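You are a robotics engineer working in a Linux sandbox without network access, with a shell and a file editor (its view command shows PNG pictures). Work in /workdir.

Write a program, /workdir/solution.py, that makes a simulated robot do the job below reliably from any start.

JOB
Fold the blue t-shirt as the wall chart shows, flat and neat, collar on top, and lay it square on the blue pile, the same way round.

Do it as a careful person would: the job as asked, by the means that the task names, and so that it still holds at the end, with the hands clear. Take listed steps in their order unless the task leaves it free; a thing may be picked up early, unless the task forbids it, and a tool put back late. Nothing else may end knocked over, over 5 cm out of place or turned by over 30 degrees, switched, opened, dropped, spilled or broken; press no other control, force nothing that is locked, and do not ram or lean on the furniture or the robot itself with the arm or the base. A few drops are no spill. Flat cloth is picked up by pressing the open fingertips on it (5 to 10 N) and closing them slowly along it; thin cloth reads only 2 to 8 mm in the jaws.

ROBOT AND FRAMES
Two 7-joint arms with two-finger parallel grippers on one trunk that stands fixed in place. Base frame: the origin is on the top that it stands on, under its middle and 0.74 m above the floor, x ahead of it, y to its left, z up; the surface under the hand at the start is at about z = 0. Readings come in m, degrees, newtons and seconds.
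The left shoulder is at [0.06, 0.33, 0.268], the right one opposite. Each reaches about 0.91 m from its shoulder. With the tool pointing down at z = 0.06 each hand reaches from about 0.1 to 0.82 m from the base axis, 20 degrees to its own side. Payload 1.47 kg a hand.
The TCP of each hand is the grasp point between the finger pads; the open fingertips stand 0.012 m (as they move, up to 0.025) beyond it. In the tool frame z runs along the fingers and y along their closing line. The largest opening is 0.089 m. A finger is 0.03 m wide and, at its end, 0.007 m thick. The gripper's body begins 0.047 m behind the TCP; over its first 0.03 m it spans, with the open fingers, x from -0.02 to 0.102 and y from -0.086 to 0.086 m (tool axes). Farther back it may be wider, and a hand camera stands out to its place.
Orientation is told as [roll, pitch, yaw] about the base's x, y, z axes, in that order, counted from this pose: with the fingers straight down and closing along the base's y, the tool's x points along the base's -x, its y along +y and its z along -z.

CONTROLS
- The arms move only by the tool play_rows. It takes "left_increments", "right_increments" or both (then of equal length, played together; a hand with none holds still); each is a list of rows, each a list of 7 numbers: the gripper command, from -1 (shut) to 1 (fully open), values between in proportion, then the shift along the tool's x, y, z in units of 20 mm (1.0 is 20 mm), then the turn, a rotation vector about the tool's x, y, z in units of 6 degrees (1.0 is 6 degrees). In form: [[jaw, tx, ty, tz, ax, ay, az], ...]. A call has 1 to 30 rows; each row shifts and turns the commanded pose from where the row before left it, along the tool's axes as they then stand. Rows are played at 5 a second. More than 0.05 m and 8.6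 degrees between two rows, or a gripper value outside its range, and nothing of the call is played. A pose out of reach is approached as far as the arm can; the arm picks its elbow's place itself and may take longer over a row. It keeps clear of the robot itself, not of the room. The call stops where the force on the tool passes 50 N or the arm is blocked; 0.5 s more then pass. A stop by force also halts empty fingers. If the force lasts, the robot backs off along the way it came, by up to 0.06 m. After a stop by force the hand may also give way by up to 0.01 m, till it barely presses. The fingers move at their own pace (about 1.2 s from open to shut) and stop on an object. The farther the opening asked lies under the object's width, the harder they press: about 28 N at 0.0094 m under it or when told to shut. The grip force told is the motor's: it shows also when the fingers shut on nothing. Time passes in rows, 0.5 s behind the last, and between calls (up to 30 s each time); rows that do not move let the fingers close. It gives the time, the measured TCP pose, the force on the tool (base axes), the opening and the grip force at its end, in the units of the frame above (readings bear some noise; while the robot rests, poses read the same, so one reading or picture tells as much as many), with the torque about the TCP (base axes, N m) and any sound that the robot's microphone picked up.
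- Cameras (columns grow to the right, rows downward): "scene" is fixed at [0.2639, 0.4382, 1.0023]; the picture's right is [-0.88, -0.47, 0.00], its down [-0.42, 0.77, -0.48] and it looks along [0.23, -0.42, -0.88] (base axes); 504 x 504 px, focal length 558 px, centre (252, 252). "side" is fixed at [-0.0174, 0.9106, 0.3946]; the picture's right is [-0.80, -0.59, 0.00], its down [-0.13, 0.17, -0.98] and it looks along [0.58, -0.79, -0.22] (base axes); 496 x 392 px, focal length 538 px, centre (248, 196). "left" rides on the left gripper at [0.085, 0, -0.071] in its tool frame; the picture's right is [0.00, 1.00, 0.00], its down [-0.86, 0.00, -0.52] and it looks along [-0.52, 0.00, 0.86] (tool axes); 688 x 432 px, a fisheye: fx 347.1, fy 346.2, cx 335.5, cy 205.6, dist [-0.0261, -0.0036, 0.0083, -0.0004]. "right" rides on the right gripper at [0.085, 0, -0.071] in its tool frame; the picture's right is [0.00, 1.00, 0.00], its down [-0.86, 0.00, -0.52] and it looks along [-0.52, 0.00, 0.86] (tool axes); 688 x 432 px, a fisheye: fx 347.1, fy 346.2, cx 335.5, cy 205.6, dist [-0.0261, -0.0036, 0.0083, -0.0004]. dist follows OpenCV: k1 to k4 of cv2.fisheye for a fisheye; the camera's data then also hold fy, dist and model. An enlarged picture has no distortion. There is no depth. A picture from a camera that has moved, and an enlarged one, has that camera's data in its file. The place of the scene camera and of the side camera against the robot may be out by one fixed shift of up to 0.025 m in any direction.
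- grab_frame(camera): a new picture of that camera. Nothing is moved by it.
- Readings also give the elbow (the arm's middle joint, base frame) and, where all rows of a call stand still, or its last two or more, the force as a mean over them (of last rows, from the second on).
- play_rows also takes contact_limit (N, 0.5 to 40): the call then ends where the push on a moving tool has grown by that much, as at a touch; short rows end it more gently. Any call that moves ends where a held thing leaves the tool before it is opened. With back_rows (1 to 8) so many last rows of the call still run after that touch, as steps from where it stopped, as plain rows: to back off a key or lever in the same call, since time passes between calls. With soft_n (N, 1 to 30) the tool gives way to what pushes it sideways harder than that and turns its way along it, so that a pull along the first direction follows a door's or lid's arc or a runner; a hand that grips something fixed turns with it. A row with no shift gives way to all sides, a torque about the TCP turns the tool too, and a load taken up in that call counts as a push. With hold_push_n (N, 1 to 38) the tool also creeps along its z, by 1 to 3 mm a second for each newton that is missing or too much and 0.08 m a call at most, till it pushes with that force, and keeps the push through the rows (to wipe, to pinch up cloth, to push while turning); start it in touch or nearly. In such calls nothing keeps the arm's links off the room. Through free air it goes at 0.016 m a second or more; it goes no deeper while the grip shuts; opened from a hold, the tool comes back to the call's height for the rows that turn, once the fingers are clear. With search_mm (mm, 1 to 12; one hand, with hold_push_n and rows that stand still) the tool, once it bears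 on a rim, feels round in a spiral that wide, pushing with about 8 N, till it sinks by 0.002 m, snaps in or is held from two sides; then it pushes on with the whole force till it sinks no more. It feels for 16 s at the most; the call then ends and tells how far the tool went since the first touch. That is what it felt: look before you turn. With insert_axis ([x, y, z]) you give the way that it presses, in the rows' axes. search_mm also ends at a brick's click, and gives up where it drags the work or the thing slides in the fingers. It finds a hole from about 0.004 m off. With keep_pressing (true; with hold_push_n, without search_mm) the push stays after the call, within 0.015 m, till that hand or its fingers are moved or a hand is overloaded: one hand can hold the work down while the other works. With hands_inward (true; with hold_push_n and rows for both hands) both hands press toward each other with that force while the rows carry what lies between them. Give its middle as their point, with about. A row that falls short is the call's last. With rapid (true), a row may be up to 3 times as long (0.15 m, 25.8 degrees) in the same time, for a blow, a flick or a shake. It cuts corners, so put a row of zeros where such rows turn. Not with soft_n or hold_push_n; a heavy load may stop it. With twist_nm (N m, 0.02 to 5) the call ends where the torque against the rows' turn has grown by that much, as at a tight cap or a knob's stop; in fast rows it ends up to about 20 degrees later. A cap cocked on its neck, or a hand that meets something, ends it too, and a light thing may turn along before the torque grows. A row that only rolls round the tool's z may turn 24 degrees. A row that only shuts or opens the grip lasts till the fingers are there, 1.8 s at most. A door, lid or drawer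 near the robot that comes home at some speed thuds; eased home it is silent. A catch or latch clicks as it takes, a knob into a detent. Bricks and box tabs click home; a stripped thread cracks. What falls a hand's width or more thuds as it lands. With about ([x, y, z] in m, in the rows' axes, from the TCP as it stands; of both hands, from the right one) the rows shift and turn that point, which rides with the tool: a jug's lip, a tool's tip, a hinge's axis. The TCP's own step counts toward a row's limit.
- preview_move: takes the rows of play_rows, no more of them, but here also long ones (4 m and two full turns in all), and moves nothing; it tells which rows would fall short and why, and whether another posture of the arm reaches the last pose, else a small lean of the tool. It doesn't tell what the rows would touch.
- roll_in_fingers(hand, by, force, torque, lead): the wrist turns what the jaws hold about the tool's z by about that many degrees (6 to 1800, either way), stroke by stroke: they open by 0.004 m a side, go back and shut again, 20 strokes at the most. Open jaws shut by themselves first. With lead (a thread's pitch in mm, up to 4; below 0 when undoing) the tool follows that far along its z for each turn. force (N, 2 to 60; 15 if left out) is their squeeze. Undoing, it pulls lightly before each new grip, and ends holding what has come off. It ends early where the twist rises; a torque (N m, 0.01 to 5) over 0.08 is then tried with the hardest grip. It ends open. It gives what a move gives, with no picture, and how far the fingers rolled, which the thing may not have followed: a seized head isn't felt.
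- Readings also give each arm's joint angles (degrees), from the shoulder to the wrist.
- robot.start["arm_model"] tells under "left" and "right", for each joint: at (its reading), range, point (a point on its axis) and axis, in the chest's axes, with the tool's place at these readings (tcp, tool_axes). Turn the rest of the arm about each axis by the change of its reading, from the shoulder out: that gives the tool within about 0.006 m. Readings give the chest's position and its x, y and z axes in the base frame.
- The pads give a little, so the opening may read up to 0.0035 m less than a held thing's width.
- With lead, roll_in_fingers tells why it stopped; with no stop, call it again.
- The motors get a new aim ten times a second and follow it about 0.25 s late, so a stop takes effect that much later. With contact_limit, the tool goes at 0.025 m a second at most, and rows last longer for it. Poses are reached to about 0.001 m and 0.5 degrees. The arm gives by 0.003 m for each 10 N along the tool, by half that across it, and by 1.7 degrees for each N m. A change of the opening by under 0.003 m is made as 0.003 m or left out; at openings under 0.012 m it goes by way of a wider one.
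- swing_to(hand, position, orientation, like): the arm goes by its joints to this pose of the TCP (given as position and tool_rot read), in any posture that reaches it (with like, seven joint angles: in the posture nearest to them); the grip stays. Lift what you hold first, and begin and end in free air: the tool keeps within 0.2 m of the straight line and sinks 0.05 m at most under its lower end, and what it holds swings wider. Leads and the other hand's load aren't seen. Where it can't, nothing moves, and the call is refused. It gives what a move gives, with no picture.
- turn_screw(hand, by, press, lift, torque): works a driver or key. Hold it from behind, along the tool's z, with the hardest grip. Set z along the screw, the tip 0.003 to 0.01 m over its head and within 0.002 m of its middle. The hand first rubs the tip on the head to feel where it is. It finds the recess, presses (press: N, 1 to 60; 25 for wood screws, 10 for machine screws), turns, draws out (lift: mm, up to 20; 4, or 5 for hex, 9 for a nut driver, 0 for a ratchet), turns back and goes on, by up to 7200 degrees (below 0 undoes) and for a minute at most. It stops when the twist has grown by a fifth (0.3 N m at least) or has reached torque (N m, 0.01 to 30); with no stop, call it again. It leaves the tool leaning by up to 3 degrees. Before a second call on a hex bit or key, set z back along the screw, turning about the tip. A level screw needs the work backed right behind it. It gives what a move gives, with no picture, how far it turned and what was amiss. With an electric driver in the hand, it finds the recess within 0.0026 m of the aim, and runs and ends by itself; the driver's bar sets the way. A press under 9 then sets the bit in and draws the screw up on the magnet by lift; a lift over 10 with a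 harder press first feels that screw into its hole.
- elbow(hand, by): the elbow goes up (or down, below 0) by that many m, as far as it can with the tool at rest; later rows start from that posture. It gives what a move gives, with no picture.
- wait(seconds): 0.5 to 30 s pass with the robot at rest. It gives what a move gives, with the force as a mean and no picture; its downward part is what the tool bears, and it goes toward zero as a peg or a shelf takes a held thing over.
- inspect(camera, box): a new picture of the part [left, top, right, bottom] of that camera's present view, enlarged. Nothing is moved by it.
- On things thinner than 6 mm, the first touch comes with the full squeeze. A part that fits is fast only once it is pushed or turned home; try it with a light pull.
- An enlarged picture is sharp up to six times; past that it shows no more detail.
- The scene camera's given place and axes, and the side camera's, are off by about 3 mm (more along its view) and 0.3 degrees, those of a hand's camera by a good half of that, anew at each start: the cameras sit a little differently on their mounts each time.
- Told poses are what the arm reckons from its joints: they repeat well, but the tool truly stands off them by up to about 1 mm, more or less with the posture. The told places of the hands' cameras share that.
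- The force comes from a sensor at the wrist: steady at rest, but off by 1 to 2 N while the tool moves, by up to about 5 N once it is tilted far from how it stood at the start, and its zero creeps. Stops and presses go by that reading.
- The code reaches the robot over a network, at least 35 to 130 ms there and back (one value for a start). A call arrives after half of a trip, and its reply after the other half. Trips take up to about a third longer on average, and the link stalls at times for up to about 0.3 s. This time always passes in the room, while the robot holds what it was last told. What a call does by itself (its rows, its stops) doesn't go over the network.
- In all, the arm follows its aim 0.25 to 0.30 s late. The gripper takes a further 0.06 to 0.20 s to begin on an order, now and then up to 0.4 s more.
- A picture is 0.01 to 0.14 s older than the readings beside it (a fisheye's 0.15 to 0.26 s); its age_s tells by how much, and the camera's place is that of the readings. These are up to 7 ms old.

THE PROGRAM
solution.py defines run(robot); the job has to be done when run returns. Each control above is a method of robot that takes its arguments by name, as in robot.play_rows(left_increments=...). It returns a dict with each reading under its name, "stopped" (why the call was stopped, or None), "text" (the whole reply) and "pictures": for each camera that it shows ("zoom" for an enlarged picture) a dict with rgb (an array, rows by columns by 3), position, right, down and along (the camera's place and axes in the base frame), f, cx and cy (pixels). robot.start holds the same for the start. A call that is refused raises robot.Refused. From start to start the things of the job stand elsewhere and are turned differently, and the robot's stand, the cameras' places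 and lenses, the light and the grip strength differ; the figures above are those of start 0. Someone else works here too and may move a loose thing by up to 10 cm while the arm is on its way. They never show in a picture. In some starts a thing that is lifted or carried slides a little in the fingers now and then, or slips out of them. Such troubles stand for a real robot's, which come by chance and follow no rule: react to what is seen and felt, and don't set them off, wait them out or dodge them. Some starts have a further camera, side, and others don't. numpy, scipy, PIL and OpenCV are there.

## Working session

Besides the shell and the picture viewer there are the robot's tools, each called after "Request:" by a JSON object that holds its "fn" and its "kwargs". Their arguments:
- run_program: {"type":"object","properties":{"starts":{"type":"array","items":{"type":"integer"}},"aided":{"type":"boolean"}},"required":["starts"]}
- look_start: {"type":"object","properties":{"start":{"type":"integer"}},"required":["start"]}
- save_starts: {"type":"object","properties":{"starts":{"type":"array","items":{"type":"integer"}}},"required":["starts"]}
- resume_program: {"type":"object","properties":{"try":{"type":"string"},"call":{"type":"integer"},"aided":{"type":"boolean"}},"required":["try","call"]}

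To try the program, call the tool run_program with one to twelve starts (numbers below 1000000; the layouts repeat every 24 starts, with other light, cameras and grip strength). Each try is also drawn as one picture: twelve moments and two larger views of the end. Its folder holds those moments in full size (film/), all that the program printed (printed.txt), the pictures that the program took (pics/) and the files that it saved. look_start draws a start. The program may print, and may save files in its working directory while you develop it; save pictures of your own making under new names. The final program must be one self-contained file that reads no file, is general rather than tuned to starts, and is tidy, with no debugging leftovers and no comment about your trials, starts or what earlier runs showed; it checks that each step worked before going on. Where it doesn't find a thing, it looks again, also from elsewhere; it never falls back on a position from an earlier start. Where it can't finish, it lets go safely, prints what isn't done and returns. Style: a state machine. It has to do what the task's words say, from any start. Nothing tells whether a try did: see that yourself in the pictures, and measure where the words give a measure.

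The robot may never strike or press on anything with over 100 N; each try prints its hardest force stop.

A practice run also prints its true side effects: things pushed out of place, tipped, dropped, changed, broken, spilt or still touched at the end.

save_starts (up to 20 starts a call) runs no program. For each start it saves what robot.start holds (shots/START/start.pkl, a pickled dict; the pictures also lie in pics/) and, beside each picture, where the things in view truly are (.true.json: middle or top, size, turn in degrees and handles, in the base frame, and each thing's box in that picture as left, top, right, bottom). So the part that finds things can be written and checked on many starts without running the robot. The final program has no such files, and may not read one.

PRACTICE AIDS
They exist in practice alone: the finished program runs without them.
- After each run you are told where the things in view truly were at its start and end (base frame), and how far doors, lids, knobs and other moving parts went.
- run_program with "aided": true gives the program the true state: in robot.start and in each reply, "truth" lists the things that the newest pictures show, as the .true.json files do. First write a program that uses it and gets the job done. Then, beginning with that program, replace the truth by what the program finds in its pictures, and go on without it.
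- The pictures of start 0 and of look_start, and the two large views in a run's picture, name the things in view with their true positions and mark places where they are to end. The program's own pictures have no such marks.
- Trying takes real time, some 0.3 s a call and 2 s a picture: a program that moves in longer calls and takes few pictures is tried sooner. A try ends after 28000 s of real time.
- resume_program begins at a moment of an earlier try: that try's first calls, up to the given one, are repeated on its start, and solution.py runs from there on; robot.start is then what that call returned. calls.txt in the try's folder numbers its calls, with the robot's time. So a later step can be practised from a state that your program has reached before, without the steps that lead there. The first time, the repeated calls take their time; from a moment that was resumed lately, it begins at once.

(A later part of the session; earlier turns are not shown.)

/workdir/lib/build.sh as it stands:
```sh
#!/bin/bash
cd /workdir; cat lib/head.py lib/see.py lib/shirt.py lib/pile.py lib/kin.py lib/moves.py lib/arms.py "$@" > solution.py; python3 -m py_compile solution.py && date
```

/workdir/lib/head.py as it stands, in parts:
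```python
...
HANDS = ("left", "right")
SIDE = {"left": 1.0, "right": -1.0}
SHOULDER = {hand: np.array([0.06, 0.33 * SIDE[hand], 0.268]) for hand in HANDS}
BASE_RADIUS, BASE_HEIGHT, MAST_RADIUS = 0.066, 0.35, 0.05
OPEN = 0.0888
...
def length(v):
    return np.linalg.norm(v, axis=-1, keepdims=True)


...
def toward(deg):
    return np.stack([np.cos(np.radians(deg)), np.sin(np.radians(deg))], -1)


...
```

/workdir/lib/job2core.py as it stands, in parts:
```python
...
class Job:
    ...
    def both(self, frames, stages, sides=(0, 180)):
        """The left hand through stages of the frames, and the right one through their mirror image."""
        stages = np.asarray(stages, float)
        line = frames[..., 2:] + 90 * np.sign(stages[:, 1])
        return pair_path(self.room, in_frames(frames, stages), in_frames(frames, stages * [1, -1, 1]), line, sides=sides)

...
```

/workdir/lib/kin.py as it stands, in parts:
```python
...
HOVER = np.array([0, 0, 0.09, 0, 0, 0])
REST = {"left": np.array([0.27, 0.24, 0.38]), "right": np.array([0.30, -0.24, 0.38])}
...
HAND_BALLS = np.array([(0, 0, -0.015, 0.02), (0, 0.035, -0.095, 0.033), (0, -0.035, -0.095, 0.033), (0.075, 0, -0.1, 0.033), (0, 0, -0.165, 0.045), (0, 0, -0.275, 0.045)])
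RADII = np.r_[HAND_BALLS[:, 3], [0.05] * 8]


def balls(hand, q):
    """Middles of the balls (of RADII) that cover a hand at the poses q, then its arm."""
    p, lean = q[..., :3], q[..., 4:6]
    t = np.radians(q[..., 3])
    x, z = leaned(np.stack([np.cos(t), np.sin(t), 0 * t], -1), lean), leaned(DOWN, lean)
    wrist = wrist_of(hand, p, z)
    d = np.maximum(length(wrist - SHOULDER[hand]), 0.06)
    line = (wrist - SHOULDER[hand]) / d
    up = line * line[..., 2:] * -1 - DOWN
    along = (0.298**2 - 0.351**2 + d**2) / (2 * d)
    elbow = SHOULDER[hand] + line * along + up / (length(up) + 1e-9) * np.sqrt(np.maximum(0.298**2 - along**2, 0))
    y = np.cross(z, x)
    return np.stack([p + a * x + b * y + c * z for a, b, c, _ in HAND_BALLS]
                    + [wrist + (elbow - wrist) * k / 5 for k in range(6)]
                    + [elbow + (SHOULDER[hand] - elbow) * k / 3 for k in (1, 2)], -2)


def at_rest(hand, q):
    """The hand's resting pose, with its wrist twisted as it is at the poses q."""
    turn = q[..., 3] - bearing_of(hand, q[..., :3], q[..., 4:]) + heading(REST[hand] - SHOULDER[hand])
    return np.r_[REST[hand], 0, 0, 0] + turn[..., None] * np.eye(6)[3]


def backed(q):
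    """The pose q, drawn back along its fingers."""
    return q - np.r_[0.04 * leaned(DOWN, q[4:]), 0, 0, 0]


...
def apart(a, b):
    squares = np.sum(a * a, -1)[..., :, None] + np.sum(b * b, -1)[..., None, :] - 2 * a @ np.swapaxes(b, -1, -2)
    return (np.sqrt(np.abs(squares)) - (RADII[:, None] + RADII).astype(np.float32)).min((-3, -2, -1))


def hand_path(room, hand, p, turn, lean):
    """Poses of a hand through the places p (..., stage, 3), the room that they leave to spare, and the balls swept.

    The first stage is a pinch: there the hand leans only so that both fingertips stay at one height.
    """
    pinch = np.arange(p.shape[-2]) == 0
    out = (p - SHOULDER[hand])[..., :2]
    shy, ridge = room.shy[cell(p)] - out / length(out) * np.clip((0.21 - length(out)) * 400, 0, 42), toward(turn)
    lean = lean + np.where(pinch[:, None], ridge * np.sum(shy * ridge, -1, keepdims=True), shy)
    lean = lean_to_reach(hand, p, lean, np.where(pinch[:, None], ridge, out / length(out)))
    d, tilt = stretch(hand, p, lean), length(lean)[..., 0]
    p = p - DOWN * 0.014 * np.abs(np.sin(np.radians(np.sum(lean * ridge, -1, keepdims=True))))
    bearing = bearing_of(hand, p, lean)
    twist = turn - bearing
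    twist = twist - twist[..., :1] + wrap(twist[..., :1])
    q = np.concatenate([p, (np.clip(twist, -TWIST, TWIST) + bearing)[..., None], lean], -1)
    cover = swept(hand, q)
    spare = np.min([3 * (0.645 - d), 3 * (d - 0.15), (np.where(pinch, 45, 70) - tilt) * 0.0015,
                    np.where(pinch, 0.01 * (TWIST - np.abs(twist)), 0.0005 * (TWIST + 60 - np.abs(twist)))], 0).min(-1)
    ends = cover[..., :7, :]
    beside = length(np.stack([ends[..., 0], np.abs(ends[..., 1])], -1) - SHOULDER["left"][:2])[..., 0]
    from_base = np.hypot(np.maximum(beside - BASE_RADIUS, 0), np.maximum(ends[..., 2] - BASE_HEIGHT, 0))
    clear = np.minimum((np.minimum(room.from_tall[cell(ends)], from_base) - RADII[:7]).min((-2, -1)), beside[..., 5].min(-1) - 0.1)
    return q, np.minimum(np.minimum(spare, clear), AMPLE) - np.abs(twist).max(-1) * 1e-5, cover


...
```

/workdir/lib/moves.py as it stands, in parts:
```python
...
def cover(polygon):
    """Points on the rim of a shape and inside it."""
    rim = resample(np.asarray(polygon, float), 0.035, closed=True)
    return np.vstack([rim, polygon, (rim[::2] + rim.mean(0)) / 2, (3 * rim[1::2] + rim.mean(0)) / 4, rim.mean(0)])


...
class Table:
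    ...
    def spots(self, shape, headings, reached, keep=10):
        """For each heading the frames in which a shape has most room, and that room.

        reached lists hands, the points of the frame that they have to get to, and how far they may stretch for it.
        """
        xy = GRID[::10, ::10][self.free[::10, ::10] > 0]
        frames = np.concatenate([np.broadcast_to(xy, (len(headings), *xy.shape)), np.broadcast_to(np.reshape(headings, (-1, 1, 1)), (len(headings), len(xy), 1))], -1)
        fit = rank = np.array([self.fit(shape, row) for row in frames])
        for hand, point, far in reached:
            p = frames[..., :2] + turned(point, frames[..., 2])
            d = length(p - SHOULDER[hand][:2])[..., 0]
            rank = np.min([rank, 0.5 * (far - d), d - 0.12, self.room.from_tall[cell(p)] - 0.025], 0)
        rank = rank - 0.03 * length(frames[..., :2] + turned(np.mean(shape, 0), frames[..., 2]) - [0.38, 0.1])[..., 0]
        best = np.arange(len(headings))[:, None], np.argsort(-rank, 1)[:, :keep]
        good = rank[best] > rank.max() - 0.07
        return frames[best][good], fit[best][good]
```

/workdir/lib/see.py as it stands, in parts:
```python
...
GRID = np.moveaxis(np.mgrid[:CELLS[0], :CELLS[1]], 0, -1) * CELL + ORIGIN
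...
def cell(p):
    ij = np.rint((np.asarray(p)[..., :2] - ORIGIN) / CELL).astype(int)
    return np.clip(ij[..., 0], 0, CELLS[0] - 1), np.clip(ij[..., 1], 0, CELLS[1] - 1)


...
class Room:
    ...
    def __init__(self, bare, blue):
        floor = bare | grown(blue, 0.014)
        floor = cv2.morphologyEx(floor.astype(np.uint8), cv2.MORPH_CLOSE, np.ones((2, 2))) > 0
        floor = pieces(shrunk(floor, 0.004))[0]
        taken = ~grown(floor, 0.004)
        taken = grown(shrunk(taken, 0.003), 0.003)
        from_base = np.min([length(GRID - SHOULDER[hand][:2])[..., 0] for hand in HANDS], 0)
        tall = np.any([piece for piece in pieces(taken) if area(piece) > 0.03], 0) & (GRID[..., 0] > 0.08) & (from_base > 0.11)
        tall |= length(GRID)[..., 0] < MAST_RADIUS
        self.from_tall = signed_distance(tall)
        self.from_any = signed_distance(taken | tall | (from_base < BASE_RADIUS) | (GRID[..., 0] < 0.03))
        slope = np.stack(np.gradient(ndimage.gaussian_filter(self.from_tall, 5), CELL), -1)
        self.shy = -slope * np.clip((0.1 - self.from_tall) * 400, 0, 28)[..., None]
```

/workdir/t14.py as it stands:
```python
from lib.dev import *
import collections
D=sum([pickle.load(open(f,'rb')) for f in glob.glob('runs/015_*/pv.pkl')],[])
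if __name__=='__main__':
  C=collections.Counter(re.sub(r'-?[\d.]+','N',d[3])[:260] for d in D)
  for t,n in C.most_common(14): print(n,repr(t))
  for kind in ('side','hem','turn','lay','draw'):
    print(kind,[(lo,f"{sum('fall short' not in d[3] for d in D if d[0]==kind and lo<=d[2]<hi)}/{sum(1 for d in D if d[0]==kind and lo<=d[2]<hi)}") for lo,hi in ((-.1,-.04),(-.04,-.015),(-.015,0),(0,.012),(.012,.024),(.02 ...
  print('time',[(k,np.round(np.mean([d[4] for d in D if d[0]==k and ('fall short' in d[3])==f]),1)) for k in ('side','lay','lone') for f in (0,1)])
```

```bash
cd /workdir; cat > t15.py <<'E'
from t14 import *
def why(t):
    m=re.findall(r'(left|right) hand would fall short: row [\d, ]+\(row (\d+): ([^;]*); short by ([\d.]+) m and ([\d.]+)',t)
    return [(h[0],int(r),w.replace('the arm would meet the ','').replace("robot's ",'')[:22],float(a),float(b)) for h,r,w,a,b in m]
if __name__=='__main__':
  print(collections.Counter(w[2] for d in D for w in why(d[3])))
  # lone map
  im=np.full((500,3*420,3),255,np.uint8)
  for d in D:
    if d[0]!='lone': continue
    h,q=next(iter(d[1].items())); q=q[0]; k=[.003,.15,.42].index(q[2]); s=SIDE[h]
    P=lambda x,y:(int(k*420+210-s*y*1000),int(300-x*1400))
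    col=(0,160,0) if 'fall short' not in d[3] else (0,0,255) if 'body' in d[3] else (255,0,0)
    cv2.circle(im,P(*q[:2]),4,col,-1); cv2.line(im,P(*q[:2]),P(*(q[:2]+.015*toward(q[3]))),col,1); cv2.circle(im,P(0,0),6,(0,0,0),2)
  cv2.imwrite('v/a.png',im)
  print('false ok (model>0.003):')
  for d in D:
    if d[0]!='lone' and d[2]>.003 and 'fall short' in d[3]:
        w=why(d[3]); r=w[0][1]; print(d[0],round(d[2],3),w,*[q[np.clip(r-3,0,len(q)-1)].round(2).tolist() for q in d[1].values()])
E
python3 t15.py | cut -c1-260
```

```text
Counter({'other arm': 162, 'body': 127, 'the arm is stretched': 13, 'joint 1 at its end (1 ': 9, 'joint 2, 4 at its end ': 5, 'joint 4 at its end (1 ': 1})
false ok (model>0.003):
lay 0.017 [('l', 7, 'other arm', 0.04, 8.0), ('r', 7, 'other arm', 0.038, 4.0)] [0.08, 0.46, 0.02, 90.0, -4.83, -30.52] [0.08, 0.18, 0.01, -67.32, 0.0, 0.0]
side 0.019 [('r', 3, 'body', 0.01, 0.0)] [0.39, 0.36, 0.0, 40.43, 0.0, 0.0] [0.14, 0.2, 0.0, 40.43, 0.0, 0.0]
draw 0.009 [('l', 6, 'body', 0.029, 10.0)] [0.15, 0.35, 0.02, 88.21, -41.31, -7.56] [0.14, 0.02, 0.01, 88.21, -4.39, -0.51]
lay 0.008 [('l', 7, 'body', 0.036, 10.0)] [0.12, 0.27, 0.02, -74.08, -30.07, 29.32] [0.2, 0.0, 0.01, 105.92, 0.0, 0.0]
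side 0.008 [('l', 3, 'body', 0.025, 0.0)] [0.07, -0.0, 0.01, -37.12, -18.33, 13.88] [0.33, -0.15, 0.0, 142.88, 0.0, 0.0]
hem 0.015 [('r', 8, 'body', 0.004, 0.0)] [0.32, 0.31, 0.02, 29.38, -12.2, -6.87] [0.18, 0.23, 0.02, 29.38, 12.2, 6.87]
hem 0.012 [('l', 8, 'body', 0.004, 1.0)] [0.09, 0.04, 0.02, -54.04, -19.89, -9.25] [0.18, -0.09, 0.01, -54.04, -0.0, 0.0]
turn 0.006 [('l', 10, 'other arm', 0.032, 3.0)] [0.13, -0.22, 0.06, 72.32, 0.0, 0.0] [0.2, -0.34, 0.06, -62.38, -29.66, 2.66]
side 0.008 [('r', 3, 'body', 0.066, 0.0)] [0.43, -0.27, 0.0, -14.78, 1.93, -0.51] [0.14, -0.24, 0.01, -14.78, -38.03, 10.03]
hem 0.014 [('l', 8, 'body', 0.006, 2.0)] [0.07, 0.04, 0.01, 91.6, -22.32, -11.59] [0.14, -0.1, 0.01, -63.74, -0.67, -1.88]
turn 0.026 [('l', 11, 'other arm', 0.075, 0.0)] [0.21, -0.27, 0.06, -50.59, 8.89, -10.82] [0.3, -0.37, 0.06, -50.59, -8.89, 10.82]
hem 0.003 [('l', 9, 'other arm', 0.054, 0.0)] [0.07, -0.15, 0.01, -44.19, 0.0, 0.0] [0.19, -0.26, 0.02, -44.19, -23.86, -12.27]
turn 0.015 [('r', 10, 'body', 0.009, 3.0)] [0.15, -0.18, 0.06, -86.45, 0.87, -13.97] [0.16, -0.32, 0.06, -86.45, -42.64, 9.58]
draw 0.007 [('l', 3, 'body', 0.062, 0.0)] [0.18, 0.38, 0.01, 95.62, 3.89, -39.6] [0.21, 0.05, 0.0, -84.38, 0.0, 0.0]
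lay 0.003 [('r', 7, 'body', 0.005, 1.0)] [0.21, 0.17, 0.01, 60.39, -5.47, 5.84] [0.07, -0.07, 0.01, 60.39, -13.51, 1.35]
lay 0.015 [('r', 7, 'body', 0.003, 0.0)] [0.38, 0.28, 0.01, 18.5, 0.0, 0.0] [0.11, 0.19, 0.01, 18.5, 0.0, 0.0]
```

View /workdir/v/a.png

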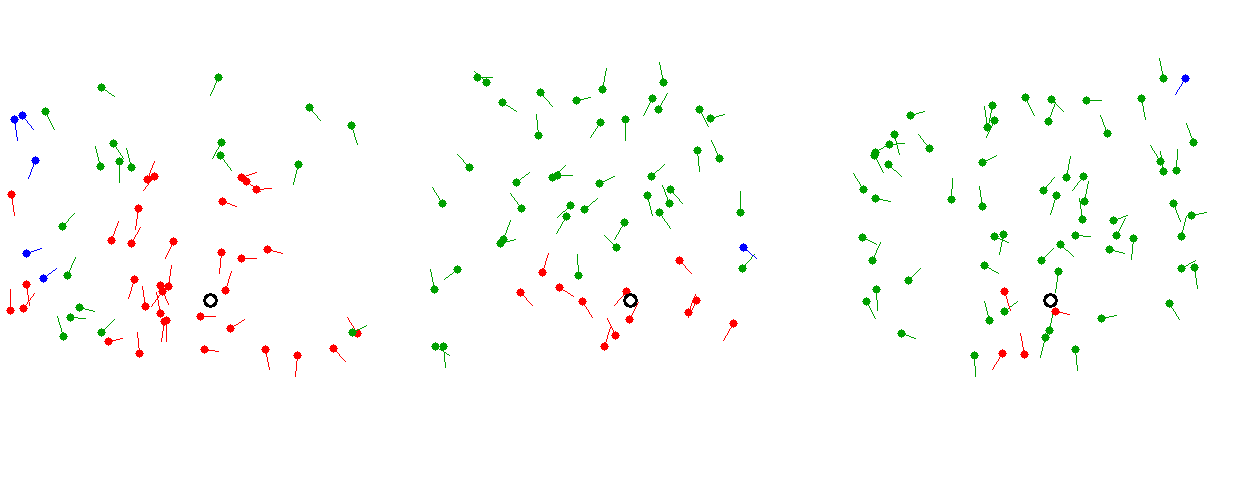

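```bash
cd /workdir; cat > t16.py <<'E'
from t15 import *
from scipy.optimize import minimize
def sw(hand,q):
    way=np.vstack([at_rest(hand,q[0]),q[0]+HOVER,q,backed(q[-1])+HOVER/2]); legs=np.diff(way,axis=0)
    return balls(hand,np.vstack([*[way[:-1]+s*legs for s in (0,1/3,2/3)],way[-1:]]))
def cyl(b,c,r,h): return np.hypot(np.maximum(length(b[...,:2]-c)[...,0]-r,0),np.maximum(b[...,2]-h,0))+np.minimum(length(b[...,:2]-c)[...,0]-r,0)*(b[...,2]<h)
G=[0,1,1,2,3,4,5,6,6,6,6,7,7,7]
S=[]
for d in D:
    w=why(d[3]); reason=min(w,key=lambda x:x[1])[2] if w else 'ok'
    if reason not in('ok','body','other arm'): continue
    B={h:sw(h,q) for h,q in d[1].items()}
    if len(B)==1:
        h=next(iter(B)); o=HANDS[h=='left']; both={h:B[h],o:np.broadcast_to(balls(o,np.r_[REST[o],0,0,0]),B[h].shape)}
    else: both=B
    M=length(both['left'][:,:,None]-both['right'][:,None])[...,0].min(0)
    S.append((reason,M,B,d[2],d[0]))
def nll(m,y,s=0.008): return np.sum(np.minimum(np.logaddexp(0,-(2*y-1)*m/s),4))
A=[s for s in S if s[0]!='body']; M=np.array([s[1] for s in A]); y=np.array([s[0]=='ok' for s in A])
r0=np.array([.02,.033,.033,.045,.045,.05,.05,.05])
ma=lambda r:(M-r[G][:,None]-r[G]).min((1,2))
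f=lambda r:nll(ma(r),y)+np.sum(((r-r0)/.012)**2)
r=minimize(f,r0,method='Powell').x
for rr in (r0,r): m=ma(rr); print('arm-arm',rr,round(f(rr),1),'false ok',((m>0)&~y).sum(),'false no',((m<0)&y).sum(),len(y),(~y).sum())
A=[s for s in S if s[0]!='other arm']; y=np.array([s[0]=='ok' for s in A])
def pad(b): return np.vstack([b,np.repeat(b[-1:],36-len(b),0)]) * 1
BB=np.array([[pad(s[2].get(h,s[2][next(iter(s[2]))]*[1,-1,1]))*[1,SIDE[h],1] for h in HANDS] for s in A])  # mirrored to left
def mb(x):
    rm,hm,rp,lean,rb,hb,ro,own=x; b=BB; R=r[G]
    ped=cyl(b,[0,0],rm,hm)-R
    pole=np.hypot(b[...,0]+np.maximum(b[...,2]-.1,0)*lean*5,b[...,1])-rp-R
    base=(cyl(b,[.06,.33],rb,hb*5)-R)[...,:7]; other=cyl(b,[.06,-.33],ro,.35)-R
    return np.min([ped.min((1,2,3)),pole.min((1,2,3)),base.min((1,2,3)),other.min((1,2,3)),length(b[...,5,:2]-[.06,.33])[...,0].min((1,2))-own],0)
x0=np.array([.058,.125,.025,.046,.066,.07,.066,.1])
f=lambda x:nll(mb(x),y)+np.sum(((x-x0)/.015)**2)
x=minimize(f,x0,method='Powell',options=dict(maxiter=4,xtol=1e-3)).x
for xx in (x0,x): m=mb(xx); print('body',xx,round(f(xx),1),'false ok',((m>0)&~y).sum(),'false no',((m<0)&y).sum(),len(y),(~y).sum(),np.sort(m[~y])[-12:],np.sort(m[y])[:8])
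E
time python3 t16.py
```

```text
arm-arm [0.02  0.033 0.033 0.045 0.045 0.05  0.05  0.05 ] 208.5 false ok 14 false no 61 543 94
arm-arm [0.007 0.023 0.006 0.031 0.045 0.047 0.015 0.053] 121.7 false ok 19 false no 22 543 94
body [0.058 0.125 0.025 0.046 0.066 0.07  0.066 0.1  ] 112.1 false ok 39 false no 14 570 121 [0.019 0.019 0.02  0.02  0.021 0.022 0.023 0.025 0.029 0.033 0.038 0.042] [-0.03  -0.012 -0.01  -0.009 -0.008 -0.007 -0.006 -0.005]
body [0.058 0.124 0.03  0.044 0.082 0.063 0.077 0.087] 95.5 false ok 24 false no 23 570 121 [0.009 0.013 0.014 0.014 0.014 0.015 0.017 0.018 0.018 0.019 0.022 0.028] [-0.023 -0.022 -0.02  -0.017 -0.014 -0.012 -0.012 -0.01 ]
real	1m8.012s
user	0m59.277s
sys	0m8.090s
```

```bash
cd /workdir; python3 - <<'E'
k=open('lib/kin.py').read()
k=k.replace('''RADII = np.r_[HAND_BALLS[:, 3], [0.05] * 8]
''','''RADII = np.r_[HAND_BALLS[:, 3], 0.05]
SLIM_RADII = np.array([0.01, 0.024, 0.024, 0.012, 0.032, 0.045, 0.047, 0.025, 0.025, 0.025, 0.025, 0.05, 0.05, 0.05], np.float32)
''')
k=k.replace('"""Middles of the balls (of RADII) that cover a hand at the poses q, then its arm."""','"""Middles of the balls that cover a hand at the poses q, then its arm. RADII hold toward the room, SLIM_RADII toward the robot."""')
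k=k.replace("(RADII[:, None] + RADII).astype(np.float32)).min","SLIM_RADII[:, None] - SLIM_RADII).min")
a=k.index("    ends = cover[..., :7, :]"); b=k.index("    return q, np.minimum(np.minimum(spare, clear)")
k=k[:a]+'''    ends = cover[..., :7, :]
    clear = np.minimum(room.from_tall[cell(ends)] - RADII, from_robot(ends) - SLIM_RADII[:7]).min((-2, -1))
    clear = np.minimum(clear, length(ends[..., 5, :2] - SHOULDER[hand][:2]).min((-2, -1)) - 0.09)
'''+k[b:]
k=k.replace('''def hand_path(''','''def from_robot(p):
    """How far points are from the arms' bases, the foot of the mast between them, and the mast, which leans back."""
    x, y, z = np.moveaxis(p, -1, 0)
    base = np.hypot(np.maximum(np.hypot(x - SHOULDER["left"][0], np.abs(y) - SHOULDER["left"][1]) - 0.082, 0), np.maximum(z - 0.32, 0))
    foot = np.hypot(np.maximum(np.hypot(x, y) - 0.062, 0), np.maximum(z - 0.125, 0))
    return np.minimum(np.minimum(base, foot), np.hypot(x + 0.22 * np.maximum(z - 0.1, 0), y) - 0.03)


def hand_path(''')
k=k.replace('''    shy, ridge = room.shy[cell(p)] - out / length(out) * np.clip((0.21 - length(out)) * 400, 0, 42), toward(turn)
''','''    shy, ridge = room.shy[cell(p)] - out / length(out) * np.clip((0.21 - length(out)) * 400, 0, 42), toward(turn)
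    shy -= p[..., :2] / length(p[..., :2]) * np.clip((0.15 - length(p * [1, 1, 0.5])) * 400, 0, 28)
''')
open('lib/kin.py','w').write(k)
s=open('lib/see.py').read()
s=s.replace("        tall |= length(GRID)[..., 0] < MAST_RADIUS\n","").replace("(from_base < BASE_RADIUS) |","(from_base < BASE_RADIUS) | (length(GRID)[..., 0] < MAST_RADIUS) |")
open('lib/see.py','w').write(s)
s=open('lib/head.py').read().replace("BASE_RADIUS, BASE_HEIGHT, MAST_RADIUS = 0.066, 0.35, 0.05","BASE_RADIUS, MAST_RADIUS = 0.066, 0.05"); open('lib/head.py','w').write(s)
s=open('lib/moves.py').read().replace("d - 0.12, self.room","d - 0.12, length(p)[..., 0] - 0.07, self.room"); open('lib/moves.py','w').write(s)
E
lib/build.sh lib/job3.py; python3 t6.py 0 1 2 4 8 11 16 19 20 2>&1 | cut -c1-700
```

```text
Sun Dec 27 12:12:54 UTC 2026
===== 0 17 s 223 sim
str | spread | side | side 1 .031 | DRAW (0, 1) [ .561 .184 166.031] [ .569 .151 181.031] .027 | side -1 .04 | hem | TURN | ONPILE
===== 1 37 s 448 sim
str | spread | side | hem | hem | hem | hem | hem | hem | top | berth[ .387 .235 229.667] | side 1 .02 | side -1 .021 | hem | TURN | ONPILE
===== 2 18 s 254 sim
str | spread | top | berth[ .408 .235 23.42 ] | side -1 .039 | side 1 .04 | DRAW (0, 1) [ .424 .247 -128.485] [ .446 .192 -128.485] .031 | hem | TURN | ONPILE
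===== 4 15 s 247 sim
str | spread | top | berth[ .522 .156 159.428] | side 1 .04 | DRAW (0, 1) [ .543 .143 161.368] [ .524 .087 161.368] .032 | side -1 .037 | hem | TURN | ONPILE
===== 8 16 s 252 sim
str | spread | top | berth[ .624 .239 149.426] | side 1 .04 | DRAW (0, 1) [ .644 .224 151.492] [ .572 -.097 121.492] .002 | side -1 .015 | hem | TURN | ONPILE
===== 11 16 s 245 sim
str | spread | top | berth[ .317 .372 259.913] | side 1 .024 | side -1 .018 | DRAW (1, 0) [ .327 .386 -98.416] [ .338 .296 -98.416] .005 | hem | TURN | ONPILE
===== 16 15 s 238 sim
str | spread | top | berth[ .423 .22 209.819] | side 1 .04 | side -1 .007 | hem | TURN | ONPILE
===== 19 16 s 246 sim
str | spread | top | berth[ .621 .213 169.7 ] | side 1 .039 | DRAW (0, 1) [ .645 .205 171.743] [ .634 .144 179.243] .031 | side -1 .025 | hem | TURN | ONPILE
===== 20 17 s 220 sim
str | spread | side | berth[ .54 .227 19.084] | side 1 .04 | side -1 .034 | hem | TURN | ONPILE
```

```bash
cd /workdir; python3 t6.py 1 | cut -c1-150 | sed -n '2p;10,44p'
```

```text
BERTHS 1500 [ 0.22 -0.05 70. ] 0.040 -0.027 0.011 | [ 0.4 0.25 230. ] 0.040 -0.004 -0.010 | [ 0.3 0.37 260. ] -0.012 -0.029 -0.019 |
 option side 0 1 False 0.027 -0.086 [ 0.18 0.27 -60. ]
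 option side 0 -1 False 0.027 -0.1 [ 0.34 0.29 240. ]
 option top 0 1 False 0.058 -0.106 [ 0.18 0.19 -30. ]
 option top 0 -1 False 0.058 -0.148 [ 0.42 -0.41 160. ]
RELAY side [ 0.186 -0.177] [ 0.433 -0.349] [ 0.18 0.27 -60. ] -0.086 expect (array([ 0.429, 0.262, -135.315]), np.True_) turns [[-35.0, 0.0, 0.0], [-1
JUDGE 0.85 [ 0.434 0.257 -133.783] up True 1204 parts [0.99 0.75 1. 1. ] hems [0.003 0.156] [ 0.004 -0.156] sleeves [0.344 0.212] [ 0.322 -0.242]
 option hem 1 1 False -0.059 -0.06 [ 0.16 -0.15 70. ]
 option hem 1 -1 False -0.059 -0.033 [ 0.42 0.23 210. ]
 option top 0 1 False 0.022 -0.063 [ 0.14 -0.37 -10. ]
 option top 0 -1 False 0.022 -0.056 [ 0.36 0.03 130. ]
 option top 1 1 False 0.022 -0.083 [ 0.2 0.25 -50. ]
 option top 1 -1 False 0.022 -0.064 [ 0.36 0.03 130. ]
RELAY hem [0.32 0.339] [0.52 0.147] [ 0.42 0.23 210. ] -0.033 expect (array([ 0.438, 0.24 , -150.082]), np.True_) turns [[-134.0, -0.0, -0.0], [-150.0
JUDGE 0.82 [ 0.443 0.236 -148.565] up True 1157 parts [0.99 0.89 1. 1. ] hems [0.004 0.156] [ 0.003 -0.154] sleeves [0.331 0.202] [ 0.323 -0.202]
 option hem 1 1 False -0.017 -0.102 [ 0.16 -0.15 70. ]
 option hem 1 -1 False -0.017 -0.075 [ 0.42 0.23 210. ]
 option top 1 1 False 0.044 -0.1 [ 0.18 0.23 -40. ]
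 option top 1 -1 False 0.044 -0.076 [ 0.36 0.03 130. ]
 option side 0 1 False 0.047 -0.093 [ 0.2 0.27 -60. ]
 option side 0 -1 False 0.047 -0.099 [ 0.42 0.07 140. ]
 option side 1 1 False 0.047 -0.085 [0.06 0.03 0. ]
 option side 1 -1 False 0.047 -0.099 [ 0.44 0.25 210. ]
RELAY hem [0.354 0.343] [0.497 0.108] [ 0.42 0.23 210. ] -0.075 expect (array([ 0.438, 0.24 , -149.912]), np.True_) turns [[-149.0, 6.0, 4.0], [-150.0
JUDGE 0.82 [ 0.443 0.236 -148.52 ] up True 1183 parts [0.99 0.89 1. 1. ] hems [0.004 0.155] [ 0.003 -0.155] sleeves [0.33 0.202] [ 0.324 -0.201]
 option hem 1 1 False -0.017 -0.102 [ 0.16 -0.15 70. ]
 option hem 1 -1 False -0.017 -0.075 [ 0.42 0.23 210. ]
 option top 1 1 False 0.045 -0.099 [ 0.18 0.23 -40. ]
 option top 1 -1 False 0.045 -0.077 [ 0.36 0.05 130. ]
 option side 0 1 False 0.047 -0.093 [ 0.2 0.27 -60. ]
 option side 0 -1 False 0.047 -0.099 [ 0.42 0.07 140. ]
 option side 1 1 False 0.047 -0.085 [0.06 0.03 0. ]
 option side 1 -1 False 0.047 -0.099 [ 0.44 0.25 210. ]
RELAY hem [0.354 0.343] [0.497 0.108] [ 0.42 0.23 210. ] -0.075 expect (array([ 0.438, 0.24 , -149.886]), np.True_) turns [[-149.0, 6.0, 4.0], [-150.0
JUDGE 0.82 [ 0.443 0.236 -148.529] up True 1183 parts [0.99 0.88 1. 1. ] hems [0.003 0.156] [ 0.004 -0.155] sleeves [0.33 0.202] [ 0.325 -0.201]
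 option hem 1 1 False -0.018 -0.1 [ 0.16 -0.17 70. ]
```

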